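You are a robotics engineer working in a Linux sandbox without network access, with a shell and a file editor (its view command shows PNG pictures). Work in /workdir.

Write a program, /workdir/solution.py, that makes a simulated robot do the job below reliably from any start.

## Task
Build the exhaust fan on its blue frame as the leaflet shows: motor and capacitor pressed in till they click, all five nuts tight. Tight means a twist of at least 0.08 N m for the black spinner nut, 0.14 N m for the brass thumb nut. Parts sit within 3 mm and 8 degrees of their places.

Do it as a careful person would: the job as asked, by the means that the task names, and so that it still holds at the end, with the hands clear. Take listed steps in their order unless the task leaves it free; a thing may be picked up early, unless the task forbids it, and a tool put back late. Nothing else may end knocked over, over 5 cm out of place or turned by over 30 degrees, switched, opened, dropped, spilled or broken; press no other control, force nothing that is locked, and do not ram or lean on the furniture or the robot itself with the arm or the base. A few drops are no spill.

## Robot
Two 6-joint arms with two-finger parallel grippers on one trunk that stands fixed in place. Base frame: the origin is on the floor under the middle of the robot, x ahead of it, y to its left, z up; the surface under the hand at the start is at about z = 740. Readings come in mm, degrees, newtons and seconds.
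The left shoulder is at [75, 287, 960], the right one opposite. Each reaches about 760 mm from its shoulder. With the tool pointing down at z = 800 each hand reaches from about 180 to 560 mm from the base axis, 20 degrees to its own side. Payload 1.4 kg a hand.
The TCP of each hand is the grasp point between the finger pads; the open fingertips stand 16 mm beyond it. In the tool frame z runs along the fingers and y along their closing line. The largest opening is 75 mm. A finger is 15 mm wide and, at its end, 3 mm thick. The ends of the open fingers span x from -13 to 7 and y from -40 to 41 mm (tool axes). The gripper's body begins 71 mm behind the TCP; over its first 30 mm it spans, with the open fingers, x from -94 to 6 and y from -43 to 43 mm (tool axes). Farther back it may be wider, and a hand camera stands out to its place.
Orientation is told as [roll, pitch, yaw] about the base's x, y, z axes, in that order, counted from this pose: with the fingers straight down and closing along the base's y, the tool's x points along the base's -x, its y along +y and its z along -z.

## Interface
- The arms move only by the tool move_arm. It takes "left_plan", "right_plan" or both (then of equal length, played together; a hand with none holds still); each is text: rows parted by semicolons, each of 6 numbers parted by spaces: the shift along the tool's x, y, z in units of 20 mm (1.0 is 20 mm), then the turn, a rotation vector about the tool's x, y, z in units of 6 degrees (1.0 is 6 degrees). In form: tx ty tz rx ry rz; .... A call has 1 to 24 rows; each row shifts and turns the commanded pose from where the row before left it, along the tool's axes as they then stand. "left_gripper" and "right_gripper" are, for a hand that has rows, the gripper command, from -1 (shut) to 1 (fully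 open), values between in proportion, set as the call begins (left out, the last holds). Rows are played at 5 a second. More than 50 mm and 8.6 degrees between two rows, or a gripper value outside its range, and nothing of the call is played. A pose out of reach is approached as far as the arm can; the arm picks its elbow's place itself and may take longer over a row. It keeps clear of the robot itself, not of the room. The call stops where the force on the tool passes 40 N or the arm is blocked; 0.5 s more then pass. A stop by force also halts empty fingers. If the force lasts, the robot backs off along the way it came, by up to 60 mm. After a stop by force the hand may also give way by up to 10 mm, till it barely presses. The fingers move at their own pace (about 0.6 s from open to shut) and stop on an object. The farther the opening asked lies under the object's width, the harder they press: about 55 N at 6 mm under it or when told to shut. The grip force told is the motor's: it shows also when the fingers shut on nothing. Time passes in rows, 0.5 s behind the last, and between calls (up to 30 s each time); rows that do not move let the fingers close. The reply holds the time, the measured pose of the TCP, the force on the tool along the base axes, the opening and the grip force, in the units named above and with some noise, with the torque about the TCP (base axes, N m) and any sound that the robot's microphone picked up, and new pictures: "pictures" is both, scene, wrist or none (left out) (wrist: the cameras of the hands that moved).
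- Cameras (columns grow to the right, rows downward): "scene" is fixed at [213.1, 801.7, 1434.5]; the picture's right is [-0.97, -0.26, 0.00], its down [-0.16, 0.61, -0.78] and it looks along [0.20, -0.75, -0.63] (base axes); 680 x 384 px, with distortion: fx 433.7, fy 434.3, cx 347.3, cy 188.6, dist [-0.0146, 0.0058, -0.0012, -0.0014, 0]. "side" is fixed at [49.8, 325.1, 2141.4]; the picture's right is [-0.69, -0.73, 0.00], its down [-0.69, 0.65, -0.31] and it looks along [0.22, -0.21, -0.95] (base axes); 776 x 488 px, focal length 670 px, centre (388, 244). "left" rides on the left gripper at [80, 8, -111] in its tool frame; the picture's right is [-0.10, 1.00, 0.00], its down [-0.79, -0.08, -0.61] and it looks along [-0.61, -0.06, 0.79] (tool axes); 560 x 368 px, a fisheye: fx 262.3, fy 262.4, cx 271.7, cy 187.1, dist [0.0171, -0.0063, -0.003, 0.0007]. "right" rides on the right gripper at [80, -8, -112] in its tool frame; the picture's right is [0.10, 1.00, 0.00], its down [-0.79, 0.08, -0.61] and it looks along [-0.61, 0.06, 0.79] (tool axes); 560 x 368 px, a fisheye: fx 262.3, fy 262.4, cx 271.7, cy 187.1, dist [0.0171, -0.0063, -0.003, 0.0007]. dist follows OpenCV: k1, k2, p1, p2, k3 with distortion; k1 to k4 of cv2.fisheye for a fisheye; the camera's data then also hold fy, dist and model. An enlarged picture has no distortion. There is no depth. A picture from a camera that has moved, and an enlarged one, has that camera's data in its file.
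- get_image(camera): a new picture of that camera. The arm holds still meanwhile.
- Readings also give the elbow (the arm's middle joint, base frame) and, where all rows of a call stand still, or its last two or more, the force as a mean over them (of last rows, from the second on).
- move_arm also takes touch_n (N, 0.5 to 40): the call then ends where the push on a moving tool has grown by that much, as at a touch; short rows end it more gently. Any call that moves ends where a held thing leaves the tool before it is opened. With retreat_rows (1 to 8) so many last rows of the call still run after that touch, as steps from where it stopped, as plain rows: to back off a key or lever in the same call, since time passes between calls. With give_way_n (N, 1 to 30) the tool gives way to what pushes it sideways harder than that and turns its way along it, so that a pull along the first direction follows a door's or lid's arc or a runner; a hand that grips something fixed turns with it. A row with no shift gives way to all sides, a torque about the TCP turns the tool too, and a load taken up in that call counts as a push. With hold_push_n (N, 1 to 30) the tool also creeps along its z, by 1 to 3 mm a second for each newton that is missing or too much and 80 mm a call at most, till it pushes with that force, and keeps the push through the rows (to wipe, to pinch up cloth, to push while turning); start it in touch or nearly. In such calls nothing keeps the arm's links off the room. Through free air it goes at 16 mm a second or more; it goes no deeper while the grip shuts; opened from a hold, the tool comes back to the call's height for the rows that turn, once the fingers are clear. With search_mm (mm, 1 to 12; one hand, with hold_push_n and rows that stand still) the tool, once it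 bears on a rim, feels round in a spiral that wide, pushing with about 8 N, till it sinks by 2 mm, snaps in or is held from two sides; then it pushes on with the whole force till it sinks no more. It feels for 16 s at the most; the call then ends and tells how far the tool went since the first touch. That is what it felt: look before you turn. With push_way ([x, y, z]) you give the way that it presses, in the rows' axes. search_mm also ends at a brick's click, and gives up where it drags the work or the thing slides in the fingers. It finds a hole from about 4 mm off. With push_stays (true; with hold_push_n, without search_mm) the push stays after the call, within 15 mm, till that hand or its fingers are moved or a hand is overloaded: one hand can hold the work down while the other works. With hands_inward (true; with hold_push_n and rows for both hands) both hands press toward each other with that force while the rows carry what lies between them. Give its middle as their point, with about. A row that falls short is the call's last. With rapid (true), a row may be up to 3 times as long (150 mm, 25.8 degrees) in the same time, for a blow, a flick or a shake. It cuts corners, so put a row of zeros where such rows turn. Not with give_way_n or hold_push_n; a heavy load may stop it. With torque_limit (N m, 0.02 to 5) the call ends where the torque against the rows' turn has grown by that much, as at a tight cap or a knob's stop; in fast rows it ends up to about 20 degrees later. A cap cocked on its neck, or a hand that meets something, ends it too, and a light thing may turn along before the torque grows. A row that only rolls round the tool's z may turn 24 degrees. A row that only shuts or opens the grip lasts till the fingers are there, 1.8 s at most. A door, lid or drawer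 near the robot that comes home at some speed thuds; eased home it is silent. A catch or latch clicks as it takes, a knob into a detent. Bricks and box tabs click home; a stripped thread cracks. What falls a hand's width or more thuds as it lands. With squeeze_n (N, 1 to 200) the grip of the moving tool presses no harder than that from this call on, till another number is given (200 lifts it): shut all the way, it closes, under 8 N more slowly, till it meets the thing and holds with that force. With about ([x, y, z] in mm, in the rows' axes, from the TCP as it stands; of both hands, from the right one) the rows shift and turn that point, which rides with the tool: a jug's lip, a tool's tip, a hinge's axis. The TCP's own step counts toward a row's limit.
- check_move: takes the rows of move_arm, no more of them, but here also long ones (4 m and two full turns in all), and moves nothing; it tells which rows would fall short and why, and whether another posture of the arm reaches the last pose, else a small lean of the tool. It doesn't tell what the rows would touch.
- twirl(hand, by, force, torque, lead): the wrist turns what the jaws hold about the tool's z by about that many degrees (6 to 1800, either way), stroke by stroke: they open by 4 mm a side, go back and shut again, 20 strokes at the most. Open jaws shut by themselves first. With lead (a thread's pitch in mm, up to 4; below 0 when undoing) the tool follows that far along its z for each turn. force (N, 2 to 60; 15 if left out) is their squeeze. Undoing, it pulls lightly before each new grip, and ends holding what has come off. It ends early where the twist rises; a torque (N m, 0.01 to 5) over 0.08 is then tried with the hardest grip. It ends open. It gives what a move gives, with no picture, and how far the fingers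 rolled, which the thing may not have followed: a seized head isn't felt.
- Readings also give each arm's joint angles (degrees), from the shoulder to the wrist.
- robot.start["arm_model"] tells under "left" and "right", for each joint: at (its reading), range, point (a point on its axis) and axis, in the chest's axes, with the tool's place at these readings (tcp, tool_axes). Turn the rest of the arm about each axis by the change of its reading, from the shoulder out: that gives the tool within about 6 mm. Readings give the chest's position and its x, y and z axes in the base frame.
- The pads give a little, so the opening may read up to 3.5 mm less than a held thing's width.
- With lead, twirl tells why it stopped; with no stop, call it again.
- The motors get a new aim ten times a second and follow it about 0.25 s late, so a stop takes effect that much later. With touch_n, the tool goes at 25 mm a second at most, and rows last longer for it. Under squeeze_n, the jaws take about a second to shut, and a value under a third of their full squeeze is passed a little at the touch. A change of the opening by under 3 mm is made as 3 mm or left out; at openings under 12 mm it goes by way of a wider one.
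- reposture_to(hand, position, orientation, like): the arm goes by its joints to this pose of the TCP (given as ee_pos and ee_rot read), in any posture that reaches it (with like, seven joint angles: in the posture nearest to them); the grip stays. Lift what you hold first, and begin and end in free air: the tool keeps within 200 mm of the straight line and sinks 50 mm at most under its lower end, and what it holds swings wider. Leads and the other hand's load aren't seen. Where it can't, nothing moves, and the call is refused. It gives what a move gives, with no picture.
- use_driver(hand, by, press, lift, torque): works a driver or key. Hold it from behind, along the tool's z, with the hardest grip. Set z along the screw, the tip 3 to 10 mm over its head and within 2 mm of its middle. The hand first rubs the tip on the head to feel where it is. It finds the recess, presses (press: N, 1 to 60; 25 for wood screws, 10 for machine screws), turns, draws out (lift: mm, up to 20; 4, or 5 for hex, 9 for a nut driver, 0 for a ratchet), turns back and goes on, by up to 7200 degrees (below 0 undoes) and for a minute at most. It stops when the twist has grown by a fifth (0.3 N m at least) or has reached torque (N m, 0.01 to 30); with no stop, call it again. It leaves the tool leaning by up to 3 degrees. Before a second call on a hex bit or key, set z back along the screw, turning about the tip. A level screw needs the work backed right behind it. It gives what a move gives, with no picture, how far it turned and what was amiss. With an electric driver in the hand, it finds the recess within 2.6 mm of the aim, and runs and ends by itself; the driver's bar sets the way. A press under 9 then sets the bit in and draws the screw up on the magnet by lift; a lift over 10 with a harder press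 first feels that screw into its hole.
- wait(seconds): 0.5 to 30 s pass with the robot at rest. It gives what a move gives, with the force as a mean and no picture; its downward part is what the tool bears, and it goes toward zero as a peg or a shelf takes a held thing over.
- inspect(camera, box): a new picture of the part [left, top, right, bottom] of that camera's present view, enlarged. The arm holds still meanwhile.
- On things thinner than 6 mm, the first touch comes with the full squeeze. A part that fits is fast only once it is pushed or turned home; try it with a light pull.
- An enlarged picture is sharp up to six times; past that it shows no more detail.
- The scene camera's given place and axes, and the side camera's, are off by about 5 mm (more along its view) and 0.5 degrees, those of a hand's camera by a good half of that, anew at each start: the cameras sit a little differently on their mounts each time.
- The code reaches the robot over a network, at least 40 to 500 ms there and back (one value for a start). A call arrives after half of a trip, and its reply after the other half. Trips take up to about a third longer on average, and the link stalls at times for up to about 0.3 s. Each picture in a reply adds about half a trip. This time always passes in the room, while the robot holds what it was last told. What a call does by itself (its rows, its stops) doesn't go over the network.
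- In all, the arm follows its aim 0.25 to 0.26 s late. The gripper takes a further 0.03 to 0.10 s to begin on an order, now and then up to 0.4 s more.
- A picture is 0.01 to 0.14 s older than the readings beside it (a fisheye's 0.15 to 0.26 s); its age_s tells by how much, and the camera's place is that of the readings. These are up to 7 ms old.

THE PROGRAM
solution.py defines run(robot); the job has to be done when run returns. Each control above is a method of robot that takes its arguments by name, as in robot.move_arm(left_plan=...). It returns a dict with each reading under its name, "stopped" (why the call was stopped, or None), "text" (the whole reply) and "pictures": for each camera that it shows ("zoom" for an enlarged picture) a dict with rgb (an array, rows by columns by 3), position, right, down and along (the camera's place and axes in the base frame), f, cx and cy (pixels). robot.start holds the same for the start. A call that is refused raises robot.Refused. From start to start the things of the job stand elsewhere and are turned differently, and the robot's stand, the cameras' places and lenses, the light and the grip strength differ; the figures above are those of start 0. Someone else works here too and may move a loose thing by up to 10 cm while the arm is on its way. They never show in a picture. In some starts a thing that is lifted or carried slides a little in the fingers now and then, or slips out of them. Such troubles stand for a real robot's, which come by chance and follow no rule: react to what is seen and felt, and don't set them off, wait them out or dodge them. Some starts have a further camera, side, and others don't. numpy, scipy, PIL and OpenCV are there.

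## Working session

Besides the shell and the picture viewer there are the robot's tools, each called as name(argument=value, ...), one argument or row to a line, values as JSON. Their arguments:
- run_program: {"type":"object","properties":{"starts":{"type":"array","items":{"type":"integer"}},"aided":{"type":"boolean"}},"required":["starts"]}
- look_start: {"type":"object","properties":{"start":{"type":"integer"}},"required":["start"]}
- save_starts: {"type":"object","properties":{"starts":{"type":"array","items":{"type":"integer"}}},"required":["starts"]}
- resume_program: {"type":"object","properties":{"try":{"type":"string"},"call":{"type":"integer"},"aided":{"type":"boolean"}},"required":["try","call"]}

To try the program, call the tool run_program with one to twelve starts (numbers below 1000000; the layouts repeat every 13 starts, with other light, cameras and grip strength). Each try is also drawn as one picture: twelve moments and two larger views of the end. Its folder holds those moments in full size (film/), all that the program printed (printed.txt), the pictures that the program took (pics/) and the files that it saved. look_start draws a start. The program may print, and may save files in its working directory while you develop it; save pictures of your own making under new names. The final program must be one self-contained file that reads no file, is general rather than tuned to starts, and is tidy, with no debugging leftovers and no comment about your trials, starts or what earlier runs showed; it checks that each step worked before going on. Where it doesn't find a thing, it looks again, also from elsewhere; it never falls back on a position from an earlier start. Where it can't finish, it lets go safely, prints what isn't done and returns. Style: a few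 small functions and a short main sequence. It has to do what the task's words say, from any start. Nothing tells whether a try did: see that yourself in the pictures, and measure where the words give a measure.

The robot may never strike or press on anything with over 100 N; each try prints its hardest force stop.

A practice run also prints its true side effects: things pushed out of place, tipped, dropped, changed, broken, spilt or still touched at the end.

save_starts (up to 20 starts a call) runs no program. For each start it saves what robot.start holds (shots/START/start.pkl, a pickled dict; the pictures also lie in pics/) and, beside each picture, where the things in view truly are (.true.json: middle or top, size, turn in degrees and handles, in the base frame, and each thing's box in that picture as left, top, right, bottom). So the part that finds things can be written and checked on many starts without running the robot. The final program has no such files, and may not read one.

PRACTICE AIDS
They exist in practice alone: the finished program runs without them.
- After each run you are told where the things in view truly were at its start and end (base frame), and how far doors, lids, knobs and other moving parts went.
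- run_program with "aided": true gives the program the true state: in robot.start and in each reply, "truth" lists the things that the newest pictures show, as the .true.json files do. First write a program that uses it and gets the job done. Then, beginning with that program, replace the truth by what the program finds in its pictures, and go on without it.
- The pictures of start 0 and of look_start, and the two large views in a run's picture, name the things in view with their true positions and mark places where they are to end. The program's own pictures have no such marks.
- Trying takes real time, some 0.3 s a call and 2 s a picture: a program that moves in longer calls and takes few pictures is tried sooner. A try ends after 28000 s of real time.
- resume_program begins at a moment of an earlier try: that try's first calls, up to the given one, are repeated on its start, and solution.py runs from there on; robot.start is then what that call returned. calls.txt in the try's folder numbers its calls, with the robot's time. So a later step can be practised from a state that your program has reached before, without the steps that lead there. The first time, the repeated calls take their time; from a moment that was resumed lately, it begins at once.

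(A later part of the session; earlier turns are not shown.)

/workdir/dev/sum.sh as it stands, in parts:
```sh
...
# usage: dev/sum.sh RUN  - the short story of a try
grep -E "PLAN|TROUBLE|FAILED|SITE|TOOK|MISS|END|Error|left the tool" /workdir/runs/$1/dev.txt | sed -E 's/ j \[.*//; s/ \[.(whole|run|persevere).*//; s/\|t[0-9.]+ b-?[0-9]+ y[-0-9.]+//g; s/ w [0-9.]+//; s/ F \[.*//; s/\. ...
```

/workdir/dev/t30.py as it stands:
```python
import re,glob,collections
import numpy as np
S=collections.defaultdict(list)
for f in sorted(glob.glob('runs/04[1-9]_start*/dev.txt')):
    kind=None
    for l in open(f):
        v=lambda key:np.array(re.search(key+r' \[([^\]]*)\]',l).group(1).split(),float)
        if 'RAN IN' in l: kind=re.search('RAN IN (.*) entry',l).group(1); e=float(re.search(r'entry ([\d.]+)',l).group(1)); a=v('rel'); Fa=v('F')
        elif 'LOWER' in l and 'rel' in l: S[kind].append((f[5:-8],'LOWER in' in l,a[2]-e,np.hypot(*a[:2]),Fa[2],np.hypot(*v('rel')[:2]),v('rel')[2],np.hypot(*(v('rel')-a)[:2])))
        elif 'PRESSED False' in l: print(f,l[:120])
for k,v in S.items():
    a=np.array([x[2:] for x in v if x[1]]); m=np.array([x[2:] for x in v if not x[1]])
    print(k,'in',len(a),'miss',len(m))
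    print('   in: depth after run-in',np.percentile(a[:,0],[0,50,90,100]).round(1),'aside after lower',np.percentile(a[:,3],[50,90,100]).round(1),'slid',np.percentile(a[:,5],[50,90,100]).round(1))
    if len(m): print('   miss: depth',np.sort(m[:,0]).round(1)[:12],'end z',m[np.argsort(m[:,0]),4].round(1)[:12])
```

```bash
cd /workdir && for s in 1301 9357 5219; do echo == $s; grep -B5 -E "TROUBLE (the left|the thumb nut is|the motor has|the duct)" runs/047_start$s/dev.txt | grep -v -E "credence|^--" | sed -E 's/ j \[.*//; s/ \[.(whole|run|persevere).*//' | cut -c1-170; done; python3 dev/t30.py | grep -v "^runs" | grep -E " in [0-9]+ miss"
```

```text
== 1301
1229.8 #719   examine duct mark 0.98 [307.0 317.5 738.1|t0.7 b-38 y-0.7] moved [ 2.4 -2.4 -2.5  0.1  0.1 -0.1]
1233.9 #723   examine duct mark 0.97 [307.2 317.3 738.1|t0.6 b-40 y-0.7] moved [ 0.2 -0.2 -2.6 -0.  -0.   0. ]
1238.0 #727   sink 4 left [-0.09  0.18 -0.21 -0.09  0.13  0.21]
1241.9 #730   picked duct width 18.3 force [ 1.5  0.8 -3.9] held [ -0.07 -70.5   42.9 ] nominal [  0.  -70.5  42.8]
1244.3 #731 STOPPED move_arm stopped in row 5 (left hand): the held thing left the tool; the commanded pose is now the measured one
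1244.3 #731 TROUBLE the left arm was stopped on its way: stopped in row 5 (left hand): the held thing left the tool; the commanded pose is now the measured one
== 9357
1200.6 #726 PLAN duct left final [284.9 427.2 740.6|t0.5 b-47 y77.1] -> [361.4 171.9 790.6|t0.2 b-142 y86.8] w 19.0 lean 1 -> 0
1208.3 #731   examine duct mark 0.98 [284.6 425.8 738.4|t0.5 b-10 y77.0] moved [-0.3 -1.4 -2.2 -0.3  0.2 -0.1]
1211.6 #735   examine duct mark 0.09 [287.5 427.4 740.4|t0.6 b-15 y72.6] moved [ 2.9  1.6 -0.2  0.   0.  -4.4]
1211.6 #735   examine duct mark 0.06 [289.1 421.6 736.2|t0.5 b-13 y73.3] moved [ 4.5 -4.2  0.6 -0.  -0.1 -3.7]
1211.6 #735   examine duct mark 0.08 [285.3 426.0 745.2|t0.5 b-11 y75.7] moved [ 0.7  0.2 -0.4 -0.   0.  -1.3]
1211.6 #735 TROUBLE the duct is not where it was
1333.5 #817   examine guard mark 0.91 [497.8 387.6 737.3|t0.0 b-151 y-1.4] moved [-5.8  2.1 -3.   0.2  0.   0. ]
1338.2 #822   examine guard mark 0.84 [496.0 387.8 737.0|t0.1 b-45 y-1.2] moved [-1.8  0.2 -3.1  0.1  0.1  0.1]
1341.0 #825   sink 3 left [-0.07 -0.1  -1.32 -0.05  0.35  0.27]
1345.2 #828   picked guard width 42.8 force [ 1.3  0.1 -4.6] held [ 0.03  0.   44.62] nominal [ 0.   0.  43.3]
1347.5 #829 STOPPED move_arm stopped in row 5 (left hand): the held thing left the tool; the commanded pose is now the measured one
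1347.5 #829 TROUBLE the left arm was stopped on its way: stopped in row 5 (left hand): the held thing left the tool; the commanded pose is now the measured one
1826.5 #1063 JOB 18 thumb nut
1826.5 #1063 PLAN thumb nut right via [517.9 -157.9 740.0|t0.5 b117 y-0.0] -> [450.0 0.0 740.0|t0.0 b0 y20.0] w 22.5 lean 0 -> 0
1841.3 #1070   examine thumb nut mark 0.00 None 
1841.3 #1070   examine thumb nut mark 0.00 None 
1841.3 #1070   examine thumb nut mark 0.00 None 
1841.3 #1070 TROUBLE the thumb nut is not where it was
== 5219
 653.2 #395   frame share 0.78 moved [-0.8 -0.4  0.2 -0.   0.   0.1] [319.3 69.7 741.4|t0.4 b-54 y-105.1] []
 658.7 #396   RAN IN motor entry 15.5 rel [-1.1 -2.7 13.5] [-0.7  0.7 -1.2] F [-3.6 -1.9  1.6] strain [ 1.9  0.7 -2.7] w 7.5
 658.7 #396   LOWER MISS rel [-1.1 -2.7 13.5] [-0.7  0.7 -1.2] F [-3.6 -1.9  1.6] strain [ 1.9  0.7 -2.7] w 7.5 
 661.9 #398   rehearse off [ 0.2 -0.8 -3.3 -0.2 -0.1 -0.2] trail [ 0.    0.15 -1.19  0.79  1.28 -0.69]
 663.0 #401   load share 0.75 held [-8.71  0.05 57.95] [-6.27 -8.28 76.44] width 7.3
 663.0 #401 TROUBLE the motor has swung in the fingers
motor in 32 miss 26
capacitor in 30 miss 33
collar in 29 miss 0
rotor in 29 miss 0
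spinner nut in 29 miss 6
spacer in 116 miss 7
duct in 29 miss 1
guard in 29 miss 0
thumb nut in 105 miss 53
```

```bash
cd /workdir && ls src dev exp runs | head -120 && wc -l src/* && cat src/86_install.py
```

```text
dev:
base0.py
build.sh
calfit.py
dims.py
ed.py
fingerfit.py
hooks.py
ins.py
joints.py
layouts.py
lib.py
log.py
mont.py
sum.sh
t1.py
t10.py
t11.py
t12.py
t13.py
t14.py
t15.py
t16.py
t17.py
t18.py
t19.py
t2.py
t20.py
t21.py
t22.py
t23.py
t24.py
t25.py
t26.py
t27.py
t28.py
t29.py
t3.py
t30.py
t31.py
t32.py
t33.py
t34.py
t35.py
t36.py
t37.py
t38.py
t4.py
t5.py
t6.py
t7.py
t8.py
t9.py
trk0.py

exp:
e1.py
e10.py
e11.py
e2.py
e3.py
e4.py
e5.py
e6.py
e7.py
e8.py
e9.py

runs:
002_start0
003_start0
004_start0
005_start0
006_start0
006_start1
006_start10
007_start0
008_start0
009_start0
010_start4
010_start5
011_start0
012_start0
013_start0
014_start0
015_start0
016_start0
017_start0
018_start0
019_start0
020_start0
021_start0
022_start0
023_start0
024_start0
025_start0
026_start0
027_start0
028_start0
029_start0
030_start0
031_start0
032_start0
033_start0
034_start0
035_start0
038_start15
038_start17
039_start15
039_start17
039_start20
039_start22
040_start1
040_start2
041_start18
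041_start22
041_start4
041_start7
042_start0
042_start11
   126 src/10_geometry.py
   131 src/20_solids.py
   173 src/30_parts.py
   204 src/40_vision.py
    99 src/45_recognise.py
   212 src/50_hand.py
    74 src/60_travel.py
    95 src/70_calibrate.py
    96 src/75_bench.py
   196 src/78_plan.py
   156 src/80_survey.py
   219 src/82_handle.py
   174 src/86_install.py
    74 src/88_screw.py
   187 src/90_main.py
  2216 total


# ---------------------------------------------------------------- building parts in

@dataclass(eq=False)
class Step:
    kind: Kind
    seat: np.ndarray  # the part's pose in the frame's axes
    entry: float  # how far above its seat the part meets the rim or the tips that guide it
    guides: list  # where that happens, in the frame's axes
    leeway: float  # how far aside it still finds its way in
    snaps: bool = False
    screws: bool = False

    @property
    def stall(self):
        """How far above its seat a light push leaves the part."""
        return self.entry - LEAD_IN if self.screws else 4 * self.snaps

    @property
    def passed(self):
        """How far above its seat all of the part, a key included, has passed the rim or the tips."""
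        return self.entry - (4 if self.snaps else 3)


def on_shaft(kind, z, leeway, **rest):
    return Step(kind, pose(z * UP), SHAFT_TOP - z, [(0, 0, SHAFT_TOP)], leeway, **rest)


def on_studs(kind, z, studs, leeway, face=0.0, **rest):
    tips = [(*stud, STUD_TOP) for stud in studs]
    return Step(kind, pose((*np.mean(studs, 0), z)), STUD_TOP - z - face, tips, leeway, **rest)


STEPS = [Step(MOTOR, pose(5 * UP), 15.5, [(0, 0, 20.5), (0, -30, 20.5)], 2, snaps=True),
         Step(CAPACITOR, pose((*SMALL_CUP, 5)), 13.5, [(*SMALL_CUP, 18.5)], 1.7, snaps=True),
         on_shaft(COLLAR, 44, 2), on_shaft(ROTOR, 56, 1.8), on_shaft(SPINNER, 86, 1.1, screws=True),
         *(on_studs(SPACER, 5, [stud], 1.8) for stud in STUDS),
         on_studs(DUCT, 51, STUDS, 1.4, face=30), on_studs(GUARD, 84, STUDS, 1.2),
         *(on_studs(NUT, 87, [stud], 1.1, screws=True) for stud in STUDS)]
LEAD_IN = 5.0  # how far a nut drops over the tip of its thread
WIND_UP = np.array([0.5, 0, 0, 0, -1.1, 1.4])  # the joints that a descent hardly moves start it from this far aside
TRIALS = [(0, 0, 0), (0, 0, 0), (1, 0, 0), (-1, 0, 0), (0, 1, 0.5), (0, -1, -0.5), (0, 0, 0), (0, 0, 0.7), (0, 0, -0.7),
          (1.8, 0, 0), (-1.8, 0, 0), (0, 0, 0)]  # aside from where the camera sees the place: along x, along y, about z


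def over_seat(bench, hand, seat, height):
    """The tool pose that has the held part so high above its seat."""
    return bench.frame.place @ raised(seat, height) @ inverse(hand.load.held)


def height_over(bench, hand, seat):
    hand.check_load()
    return (inverse(bench.frame.place @ seat) @ hand.tool @ hand.load.held)[2, 3]


def refit(kind, guess, views, reach, swing, doubt):
    """Fits a big upright thing that may have been shifted by reach and turned by swing."""
    def slid(place, reach, swing, step):
        guesses = [place @ spun(yaw) for yaw in np.arange(-swing, swing + 0.1, step)]
        return slide(kind.shape, guesses, views[0], reach, kind.colour, kind.paint)

    best = fit(kind.shape, guess, views, doubt, 12)
    for coarse in slid(guess, reach, swing, 3)[:4] if best[1] < 0.65 else []:
        for fine in slid(coarse, 6 + reach / 10, min(swing, 4.5), 1.5)[:2]:
            rough = fit(kind.shape, fine, views, 2 * np.array(doubt), 14)[0]
            best = max(best, fit(kind.shape, rough, views, doubt, 8), key=lambda result: result[1])
    return best


def follow_frame(bench, hand, views, reach=10, swing=9):
    """Notes the frame's pose; once the duct hides most of it, by way of the duct. Tells how well it showed."""
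    def unhide(*things):
        for view in views:
            view.blockers = hand.view_blockers() + bench.blockers(*things)

    frame, spinner, duct = bench.frame, bench.built_in(SPINNER), bench.built_in(DUCT)
    kind, doubt = FRAME_WITH_SPINNER if spinner else FRAME, [4, 4, 2, 0.5, 0.5, 3]
    if duct:
        unhide(frame, duct)
        place, share = refit(DUCT, duct.place, views, reach, swing, doubt)
        bench.put(frame, place @ inverse(duct.seat) if share > 0.4 else frame.place)
        unhide(frame)
        place = fit(FRAME.shape, frame.place, views, [1.5, 1.5, 0.15, 0.05, 0.05, 0.7], 9)[0]
    else:
        unhide(frame, spinner)
        if len(views[0].edges_of(FRAME.shape, frame.place)) < 90:  # too little of it shows to tell height and turn
            doubt, swing = [3, 3, 0.4, 0.15, 0.15, 0.25], 0
        place, share = refit(kind, frame.place, views, reach, swing, doubt)
    if share < 0.4:
        raise Trouble("the frame is not where it was")
    bench.put(frame, place)
    return share


def sight_work(bench, hand, step):
    """Looks at the held part and its place together, and notes the poses of both."""
    hand.check_load()
    whole = hand.zoom(bench.frame.points[::5])
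    close = hand.zoom(np.vstack([load_points(hand), around(carry(bench.frame.place, step.guides), 6)]))
    sight_load(hand, close)
    if angle_between(hand.load.held[:3, 2], inverse(hand.plan.grip)[:3, 2]) > 9:
        raise Trouble("the %s has swung in the fingers" % step.kind.name)
    follow_frame(bench, hand, [whole, close])


def run_in(hand, tool, height, trail):
    """Comes steadily down to the pose from a height above it. Every joint is made to slide the same way each time,
    so that it trails its aim by about the same angle."""
    path = np.array([hand.joints(raised(tool, up)) for up in np.linspace(height, 0, int(height / 2.2) + 1)])
    path = np.vstack([path[0], path]) + trail
    path[:3] += np.outer([1, 1, 0.4], WIND_UP)
    hand.play(path)
    hand.check_load()


def rehearse(hand, tool, trails):
    """Runs in to a pose in free air, and adds to the list by how much the joints trailed."""
    trail = np.mean(trails[-4:], 0) if trails else joints_for(hand.side, hand.aim) - hand.angles
    run_in(hand, tool, 8, trail)
    trails.append(trail + hand.joints(tool) - hand.angles)


def veered(hand, start):
    """Whether a push has taken the hand aside, as it does when the part tips over on a rim."""
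    return norm(change_to(hand.tool, start)[:2]) > 5.5


def lower(bench, hand, step, seat):
    """Lowers the held part along its guides. Tells if it went in as far as a light push takes it."""
    start = hand.tool
    for _ in range(3):
        if not step.stall + 2 < height_over(bench, hand, seat) < step.passed:
            break
        hand.shift((step.stall - 2.5 - height_over(bench, hand, seat)) * UP, 5, touch_n=13)
    return height_over(bench, hand, seat) < step.stall + 2 and not veered(hand, start)


def insert(bench, hand, step, seat):
    """Puts the held part onto its guides; after a miss it looks again and aims a little aside."""
    def at(gap):
        return over_seat(bench, hand, seat, step.entry + gap)

    if step.kind.pinch_aside:  # the part is so wide that it has to be held aside for a sight of the frame
        travel(hand, hover(hand, at(30) @ pose(hand.load.held[:3, 3] * [0, 1.4, 0])))
        follow_frame(bench, hand, [hand.zoom(bench.frame.points[::5])])
    travel(hand, at(28))
    sight_work(bench, hand, step)
    trails, drift = [], np.zeros(2)
    rehearse(hand, at(13), trails)
    for x, y, z in TRIALS:
        rehearse(hand, at(13), trails)
        sight_work(bench, hand, step)
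        aside = np.r_[hand.tool[:2, :2] @ (x, y), 0, 0, 0, z * (len(step.guides) > 1)] * step.leeway
        aim = moved(at(-6.5) @ hand.load.held, aside)
        run_in(hand, moved(aim, np.r_[-drift, 0]) @ inverse(hand.load.held), 22, np.mean(trails[-4:], 0))
        drift = np.clip(drift + 0.5 * change_to(hand.tool @ hand.load.held, aim)[:2], -3, 3)
        if lower(bench, hand, step, seat):
            return
        hand.shift((step.entry + 13 - height_over(bench, hand, seat) - hand.strain[2]) * UP, 6)
    raise Trouble("the %s does not go in" % step.kind.name)


def press_home(bench, hand, seat):
    """Presses in small steps till the part clicks, and one step more."""
    part, start = hand.load, hand.tool
    for _ in range(12):
        clicked = part.clicked
        if hand.force[2] > 34 or hand.shift(-3 * UP, 4) or clicked:
            break
    if not part.clicked and (height_over(bench, hand, seat) > -1 or veered(hand, start)):
        part.seat = part.step = None
        raise Trouble("the %s did not click home" % part.kind.name)
    part.rise = 0
```

```bash
cd /workdir && cat src/90_main.py src/88_screw.py src/82_handle.py
```

```text
# ---------------------------------------------------------------- one step of the leaflet

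def awkwardness(bench, step, hand, tools):
    """Costs for grips that turn the camera from the frame, that lean far, or that cannot roll all round a nut."""
    behind = ((bench.frame.place[:3, 3] - tools[..., :3, 3]) * tools[..., :3, 0])[..., :2].sum(-1)
    stiff = (tools[..., 2, 2] > -0.999) | (hand.joints(tools)[..., 2].min(-1, keepdims=True) < JOINT_LOW[2] + 4)
    lean = np.degrees(np.arccos(np.minimum(-tools[..., 2, 2], 1)))
    return 0.04 * np.maximum(behind + 30, 0) + np.maximum(lean - 20, 0) + NEVER * step.screws * stiff


def stretch(frame, step):
    """How far the place of a step is from the nearer shoulder."""
    return min(norm((frame @ step.seat)[:2, 3] - shoulder[:2]) for shoulder in SHOULDER.values())


def next_step(bench, kind):
    """Of the empty places for a kind of part, the one that is hardest to reach."""
    empty = [step for step in STEPS if step.kind is kind and all(part.step is not step for part in bench.built)]
    return max(empty, key=partial(stretch, bench.frame.place))


def put_in(bench, step):
    """Fetches a part and puts it on its guides. Gives the hand, which still holds it."""
    if not bench.loose(step.kind):
        raise Trouble("no %s was found" % step.kind.name)
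    part = min(bench.loose(step.kind), key=lambda part: (not within_grasp(bench, part), norm(part.middle - bench.frame.middle)))
    make_room(bench, part)
    goal = bench.frame.place @ step.seat
    plan = fetch(bench, part, [goal], step.kind.symmetry, rise=step.entry + 20, dislike=partial(awkwardness, bench, step))
    seat, part.rise, part.fast = step.seat @ inverse(goal) @ plan.goal, step.stall, not step.stall
    try:
        insert(bench, plan.hand, step, seat)
    except Trouble:
        if not plan.hand.holds() and norm(change_to(plan.hand.tool @ part.held, bench.frame.place @ seat)[:2]) < 4:
            part.seat, part.step = seat, step  # it may have slipped onto its guides, which is checked next
        raise
    part.seat, part.step = seat, step
    return plan.hand


def shows_on_guides(bench, hand, part):
    view = hand.zoom(np.vstack([around(bench.frame.points[::5], 15), part.points]))
    follow_frame(bench, hand, [view], 45, 24)
    view.blockers = hand.view_blockers() + bench.blockers(part)
    place, share = fit_well(part.shape, raised(part.place, part.rise), view, [1, 1, 3, 0.5, 0.5, 2], 8)
    return share * colour_share(view, part.kind, place) > 0.3 and len(view.edges_of(part.shape, place)) > 25


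def check_on_guides(bench, part):
    """Looks at a part from several sides; if it never shows where it was put, it counts as loose again."""
    if not any(shows_on_guides(bench, look_with_nearer_hand(bench, part.middle, *how), part) for how in SURVEY_LOOKS):
        part.seat = part.step = None
        raise Trouble("the %s is not in its place" % part.kind.name)


def take_hold_again(bench, part, goal):
    """Grips a part that is on its guides."""
    plan = plan_move(bench, part, [goal], 360, dislike=partial(awkwardness, bench, part.step))
    hand = plan.hand
    make_way(bench, hand)
    travel(hand, raised(part.place, 45) @ plan.grip, opening=plan.opening)
    follow_frame(bench, hand, [hand.zoom(bench.frame.points[::5])])
    hand.settle(raised(part.place, 22) @ plan.grip, 1.5)
    try:
        grasp(plan, raised(part.place, part.rise))
    except Trouble:
        if hand.opening < 4:
            part.seat = part.step = None
        raise
    return hand


def make_fast(bench, hand):
    part = hand.load
    if part.step.snaps:
        press_home(bench, hand, part.seat)
    if part.step.screws:
        screw_down(bench, hand, part.seat)
    part.fast = True
    let_go(bench, hand)
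    hand.shift(45 * UP)
    if not shows_on_guides(bench, hand, part):
        check_on_guides(bench, part)
    part.done = True


def lead_back(bench):
    """Slides the fan back to its site by the guard's hub."""
    guard = bench.built_in(GUARD)
    hand = take_hold_again(bench, guard, bench.site @ guard.seat)
    goal = bench.site @ inverse(on_table(bench.frame.place)) @ hand.tool
    hand.move(goal, 2.5)
    hand.settle(goal, 2.5, 3)
    bench.put(bench.frame, on_table(hand.tool @ guard.held @ inverse(guard.seat)))
    make_fast(bench, hand)


def install(bench, kind):
    """Builds in the next part of a kind, or finishes the one that a mishap left half done."""
    part = next((part for part in bench.built if not part.done), None)
    if part:
        check_on_guides(bench, part)
        if not part.fast:
            make_fast(bench, take_hold_again(bench, part, part.place))
        part.done = True
        return
    step = next_step(bench, kind)
    if kind is NUT and stretch(bench.frame.place, step) > max(UPRIGHT_REACH - 5, stretch(bench.site, step) + 6):
        lead_back(bench)  # tightening a nut has turned it
    make_fast(bench, put_in(bench, step))


# ---------------------------------------------------------------- after a mishap

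MISHAPS = (Trouble, ValueError, IndexError, ArithmeticError, cv2.error)  # a picture that shows too little can break a fit


def free_hand(bench, hand):
    """Sets down what the hand still carries, and takes it up and aside."""
    hand.rest()
    if hand.holds() and hand.load.seat is None:
        with suppress(*MISHAPS):
            set_down(bench, plan_unloading(bench, hand.plan))
    if hand.load:
        let_go(bench, hand)
    park(hand)


def find_frame(bench):
    """Looks for the frame round the place where it was last known to be, and then all over the table."""
    near = bench.frame.place
    for how, hand in itertools.product(SURVEY_LOOKS, bench.hands[::1 if near[1, 3] > 0 else -1]):
        bench.put(bench.frame, on_table(near))
        make_way(bench, hand)
        look(hand, bench.frame.place[:3, 3], *how)
        with suppress(Trouble):
            follow_frame(bench, hand, [hand.zoom(around(bench.frame.points[::5], 90))], 120, 45)
            if follow_frame(bench, hand, [hand.zoom(around(bench.frame.points[::5], 10))]) > 0.55:
                return
    calibrate(bench)


def take_stock(bench):
    for hand in bench.hands:
        free_hand(bench, hand)
    if bench.stations:
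        find_frame(bench)
        survey(bench)
    if bench.site is not None and not bench.built and norm(change_to(bench.site, bench.frame.place)[:2]) > 25:
        bring_frame(bench)


def persevere(bench, job):
    """Does a job; after each mishap it looks at everything anew and tries again. Gives the trouble if it has to give up."""
    last = None
    for _ in range(7):
        try:
            if last:
                take_stock(bench)
            job(bench)
            return None
        except MISHAPS as trouble:
            last = trouble
    return last


# ---------------------------------------------------------------- the whole job

JOBS = [("finding the frame", calibrate), ("finding the parts", survey), ("bringing the frame near", bring_frame),
        ("measuring the frame", calibrate), ("finding the parts again", survey),
        *((step.kind.name, partial(install, kind=step.kind)) for step in STEPS)]


def run(robot):
    bench = Bench([Hand(robot, side) for side in SHOULDER])
    for k, (name, job) in enumerate(JOBS):
        trouble = persevere(bench, job)
        if trouble:
            print("Stopped, because %s. Not done: %s." % (trouble, ", ".join(name for name, _ in JOBS[k:])))
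            break
    else:
        print("The fan is built.")
    for hand in bench.hands:
        with suppress(*MISHAPS):
            free_hand(bench, hand)


# ---------------------------------------------------------------- screwing a nut down

ROLL = 110  # a stroke runs from this angle before the middle of the wrist's roll to as far beyond
SNUG, TIGHT, FIRM = 0.15, 0.32, 0.25  # N m: the rise that ends a stroke; readings that show a nut to be tight
THREAD_TURNS, PITCH = 6, 1.0
NUT_IN_FINGERS = pose((0, 0, FINGERTIP + 5.5), FINGERS_DOWN)


def mid_roll(hand, place):
    """The nut's pose, spun to where the wrist that holds it is at the middle of its roll."""
    for _ in range(3):
        place = place @ spun(hand.joints(place @ inverse(hand.load.held))[5])
    return place


def rolled(hand, middle):
    return -bearing((inverse(middle) @ hand.tool @ hand.load.held)[:, 0])


def roll_pose(hand, middle, angle):
    return middle @ spun(-angle) @ inverse(hand.load.held)


def sweep(hand, middle, start, end, speed, **options):
    """Sets the grip and rolls about the nut's axis, by speed degrees a row."""
    angles = np.linspace(start, end, int(abs(end - start) / speed) + 2)
    path = np.array([hand.joints(roll_pose(hand, middle, angle)) for angle in angles])
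    rows = path[1:] + FRICTION_TRAIL * np.tanh(np.diff(path, axis=0) / 0.1)
    return hand.play([joints_for(hand.side, hand.aim), *rows], rapid=True, **options)


def swing_back(hand, place):
    """Opens the fingers and takes them back to the start of a stroke, centred on the nut. Gives the roll's middle."""
    hand.load.held = NUT_IN_FINGERS
    middle = mid_roll(hand, place)
    sweep(hand, middle, rolled(hand, middle), -ROLL, 20, opening=hand.load.kind.width + 17)
    aim = hand.aim
    hand.settle(roll_pose(hand, middle, rolled(hand, middle)), 2.5, 2)
    hand.aim = aim  # the correction then stays in the strokes that follow
    return middle


def proves_tight(hand, middle):
    """Turns on in small steps while the twist is watched; at worst the frame turns along."""
    for angle in range(-ROLL, 20 - ROLL, 4):
        sweep(hand, raised(middle, -2), angle, angle + 4, 2.1, opening=0)
        hand.check_load()
        if hand.twist > TIGHT:
            return True
    return hand.twist > FIRM


def screw_down(bench, hand, seat):
    """Turns the held nut till it is tight. While it runs freely, it leads the frame gently back to its site."""
    foot = pose((*(hand.tool @ hand.load.held)[:2, 3], (bench.frame.place @ seat)[2, 3]))
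    strayed = ((bench.frame.place - bench.site) @ seat)[:2, 3]
    to_go, snug = 360 * min(hand.load.rise / PITCH, THREAD_TURNS), False
    middle = mid_roll(hand, raised(foot, to_go * PITCH / 360))
    for _ in range(20):
        if snug and proves_tight(hand, middle):
            return
        start, free = rolled(hand, middle), to_go > 600
        snug = sweep(hand, middle, start, ROLL, 16 if free else 7, opening=0, torque_limit=SNUG)
        hand.check_load()
        hand.settle(roll_pose(hand, middle, rolled(hand, middle)), 7, 2)  # a stroke may drag the frame along
        to_go -= rolled(hand, middle) - start
        hand.load.rise = max(to_go, 0) * PITCH / 360
        if free and norm(strayed) > 3:
            foot[:2, 3] -= 1.5 * unit(strayed)
            strayed -= 1.5 * unit(strayed)
        middle = swing_back(hand, raised(foot, hand.load.rise))
    raise Trouble("the %s does not get tight" % hand.load.kind.name)


# ---------------------------------------------------------------- picking up and setting down

def picture_of(bench, hand, points, *without):
    view = hand.zoom(points)
    view.blockers += bench.blockers(*without)
    return view


def sight(bench, hand, thing, reach):
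    """Looks at a thing from where the hand is, and notes its pose. Tells if it is there, or hidden."""
    view = picture_of(bench, hand, around(thing.points[::5], reach), thing)
    if view.blocked(thing.points).mean() > 0.6:
        return True
    place, mark = None, 0
    for height in (0, -5, 5):
        if mark < 0.55:
            found = examine(thing.kind, view, [raised(bench.grounded(thing), height)], reach)
            place, mark = found if found[1] > mark else (place, mark)
    if mark > 0.35:
        bench.put(thing, place)
        read_label(thing, view)
    return mark > 0.35


def sight_load(hand, view):
    """Notes how the held part sits between the fingers; it may have slid or swung. Tells how well it showed."""
    part, tool = hand.load, hand.tool
    view = copy(view)
    view.blockers = hand_shapes(tool, hand.opening)
    doubt, axes = [2, 1, 2, 1.5, 3, 1.5], tool[:3, :3]
    place, share = fit_well(part.shape, tool @ part.held, view, doubt, 14, axes)
    if share < 0.55:
        ray = unit(hand.mount[:3, 3] * [-1, 0, -1])
        guesses = [tool @ pose(depth * ray, turn(y=swing)) @ part.held
                   for depth in range(-8, 21, 4) for swing in range(-36, 37, 6)]
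        for guess in slide(part.shape, guesses, view, 18, ways=view.camera[:3, :2].T)[:5]:
            other, other_share = fit_well(part.shape, guess, view, doubt, 9, axes)
            if other_share > share + 0.05 and abs(change_to(other, place)[:3] @ axes[:, 1]) < 4:
                place, share = other, other_share
    if part.kind is MOTOR:  # it may also have turned about its shaft
        turned = fit_well(part.shape, key_turned_right(view, place), view, doubt, 7, axes)
        place, share = max((place, share), turned, key=lambda result: result[1])
    if share > 0.35:
        part.held = inverse(tool) @ place
    return share


def load_points(hand):
    return around(carry(hand.tool @ hand.load.held, hand.load.shape.points[::5]), 10)


def way_out(tool):
    """The direction that is as nearly upward as the fingers can go without moving sideways."""
    return unit(UP - tool[2, 1] * tool[:3, 1])


def backed_off(tool, distance):
    return moved(tool, distance * way_out(tool))


def standing_off(bench, hand, tool, opening):
    """The pose backed off so far that the fingers meet nothing when the arm arrives a little wide of it."""
    relief = bench.reliefs()[2]
    for distance in range(40, 140, 5):
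        fingers = carry(backed_off(tool, distance), finger_points(opening))
        if (fingers[:, 2] - relief[cells_of(fingers)]).min() > 14:
            break
    return within_reach(hand, backed_off(tool, distance))


def grasp(plan, place):
    """Comes down from just above the part, and shuts the fingers on it."""
    hand, part, tool = plan.hand, plan.part, place @ plan.grip
    hand.sink_to(tool, 1.2, way_out(tool))
    held = inverse(hand.tool) @ place
    held[1, 3] = inverse(plan.grip)[1, 3]
    hand.stay(opening=0)
    hand.stay()
    hand.load, hand.plan, part.held = part, plan, held
    if not hand.holds():
        raise Trouble("the fingers missed the %s" % part.kind.name)


def pick(bench, plan):
    """Takes the part. Tells if it did: one that lies otherwise than planned needs a new plan."""
    hand, part, planned = plan.hand, plan.part, plan.part.place
    above = standing_off(bench, hand, planned @ plan.grip, plan.opening)
    travel(hand, above, opening=plan.opening)
    for within, reach in ((3, 20), (1.5, 5)):
        hand.settle(above, within)
        if not sight(bench, hand, part, reach):
            raise Trouble("the %s is not where it was" % part.kind.name)
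        above = backed_off(part.place @ plan.grip, 17)
        if abs(change_to(part.place, planned)).max() > 12 or hand.slack(above) < 3:
            return False
    grasp(plan, part.place)
    hand.shift(40 * UP, 10)
    hand.check_load()
    return True


def let_go(bench, hand):
    hand.relax()
    part, hand.load = hand.load, None
    bench.put(part, hand.tool @ part.held if part.seat is None else bench.frame.place @ part.seat)
    part.held = None
    hand.stay(opening=hand.plan.opening)


def set_down(bench, plan):
    hand, part = plan.hand, plan.part
    travel(hand, raised(plan.goal, 35) @ inverse(part.held))
    sight_load(hand, hand.zoom(load_points(hand)))
    hand.sink_to(raised(plan.goal, 5) @ inverse(part.held), 2)
    hand.shift((change_to(plan.goal, hand.tool @ part.held)[2] - 4) * UP, 3)
    hand.check_load()
    let_go(bench, hand)
    bench.put(part, plan.goal)
    hand.move(standing_off(bench, hand, hand.tool, plan.opening), 10)
    if not sight(bench, hand, part, 10):
        raise Trouble("the %s did not stay where it was put" % part.kind.name)


def fetch(bench, part, goals, symmetry, **wishes):
    """Gets the part into a hand that can take it to one of the goals, setting it down on the way if need be."""
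    for _ in range(7):
        plan = plan_move(bench, part, goals, symmetry, **wishes)
        make_way(bench, plan.hand)
        if pick(bench, plan):
            if plan.final:
                return plan
            set_down(bench, plan)
    raise Trouble("the %s could not be brought into reach" % part.kind.name)


def put_aside(bench, part, keep_clear, will_do=lambda kind, place: True):
    rotation = np.eye(3) if part.tilt < 20 else part.place[:3, :3]
    spots = [resting(part.kind, spot, rotation) for spot in free_spots(bench, part, keep_clear)]
    goals = [spot for spot in spots if will_do(part.kind, spot)] or spots
    set_down(bench, fetch(bench, part, goals, 0, keep_clear=keep_clear))


def within_grasp(bench, part):
    return can_grip(bench, part.kind, bench.grounded(part), bench.reliefs(part))


def make_room(bench, part):
    """Takes the loose things next to a part away, till the fingers can get at it."""
    def near(points):
        return norm(points[..., :2] - part.middle[:2], -1) < part.shape.reach + 70

    for other in sorted(bench.parts, key=lambda other: norm(other.points - part.middle, 1).min()):
        if other is not part and other.seat is None and near(other.points).any():
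            if not within_grasp(bench, part) and within_grasp(bench, other):
                put_aside(bench, other, near)


# ---------------------------------------------------------------- bringing the frame within reach

UPRIGHT_REACH = 450  # how far from its shoulder a hand can stand upright on a nut and roll all round


def stud_points(frame):
    return carry(frame, [(*stud, 0) for stud in STUDS])


def covers(frame, points, margin):
    return abs(carry(inverse(frame), points)[..., :2]).max(-1) < 80 + margin


def choose_site(bench):
    """A place for the frame at which a hand can stand upright over every stud, with little in the way."""
    light = [part for part in bench.parts if part.kind not in (DUCT, GUARD, SPACER)]
    room, inland = depth_in(bench.heights(bench.frame, *light) == TABLE) * CELL, bench.inland
    plate = np.array(list(itertools.product(np.linspace(-80, 80, 17), np.linspace(-80, 80, 17), [0])))
    outlines = [part.points[::10] for part in light]

    def cost(site):
        far = {side: norm((stud_points(site) - SHOULDER[side])[:, :2], 1) for side in SHOULDER}
        strain = {side: np.maximum(far[side] - 400, 0) ** 2 / 1000 + NEVER * (far[side] > UPRIGHT_REACH) for side in far}
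        gap, footing = room[cells_of(carry(site, plate))].min(), inland[cells_of(stud_points(site))].min()
        if gap < 8 or footing < 8:
            return NEVER
        return (np.minimum(strain["right"], strain["left"] + 2).sum() + sum(max(far[side].mean() - 450, 0) for side in far) / 10
                + max(25 - gap, 0) / 4 + max(45 - footing, 0) ** 2 / 100 + max(260 - stud_points(site)[:, 0].min(), 0) / 12
                + sum(2 * covers(site, outline, 12).any() for outline in outlines))

    sites = [pose((x, y, TABLE), turn(z=yaw)) for x in range(260, 421, 5) for y in range(-200, 201, 10)
             for yaw in range(0, 90, 15)]
    site = min(sites, key=cost)
    if cost(site) >= NEVER:
        raise Trouble("there is no room to work on the frame")
    return site


def clear_site(bench, site):
    """Takes away the parts that lie on the site, or so near it that the fan would keep the fingers from them."""
    def in_the_way(points):
        return covers(site, points, 25) | covers(bench.frame.place, points, 10)

    future = copy(bench)
    future.frame, future.parts = Part(FAN, site), []
    stays_in_reach = partial(can_grip, bench, reliefs=future.reliefs())
    for part in sorted(bench.parts, key=lambda part: -part.shape.reach):
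        if part.seat is None and part.kind not in (DUCT, GUARD, SPACER) and covers(site, part.points, 100).any():
            if covers(site, part.points, 12).any() or not stays_in_reach(part.kind, bench.grounded(part)):
                make_room(bench, part)
                put_aside(bench, part, in_the_way, stays_in_reach)


def bring_frame(bench):
    site = choose_site(bench)
    clear_site(bench, site)
    make_room(bench, bench.frame)
    plan = fetch(bench, bench.frame, [site], 90)
    set_down(bench, plan)
    bench.site = plan.goal
```

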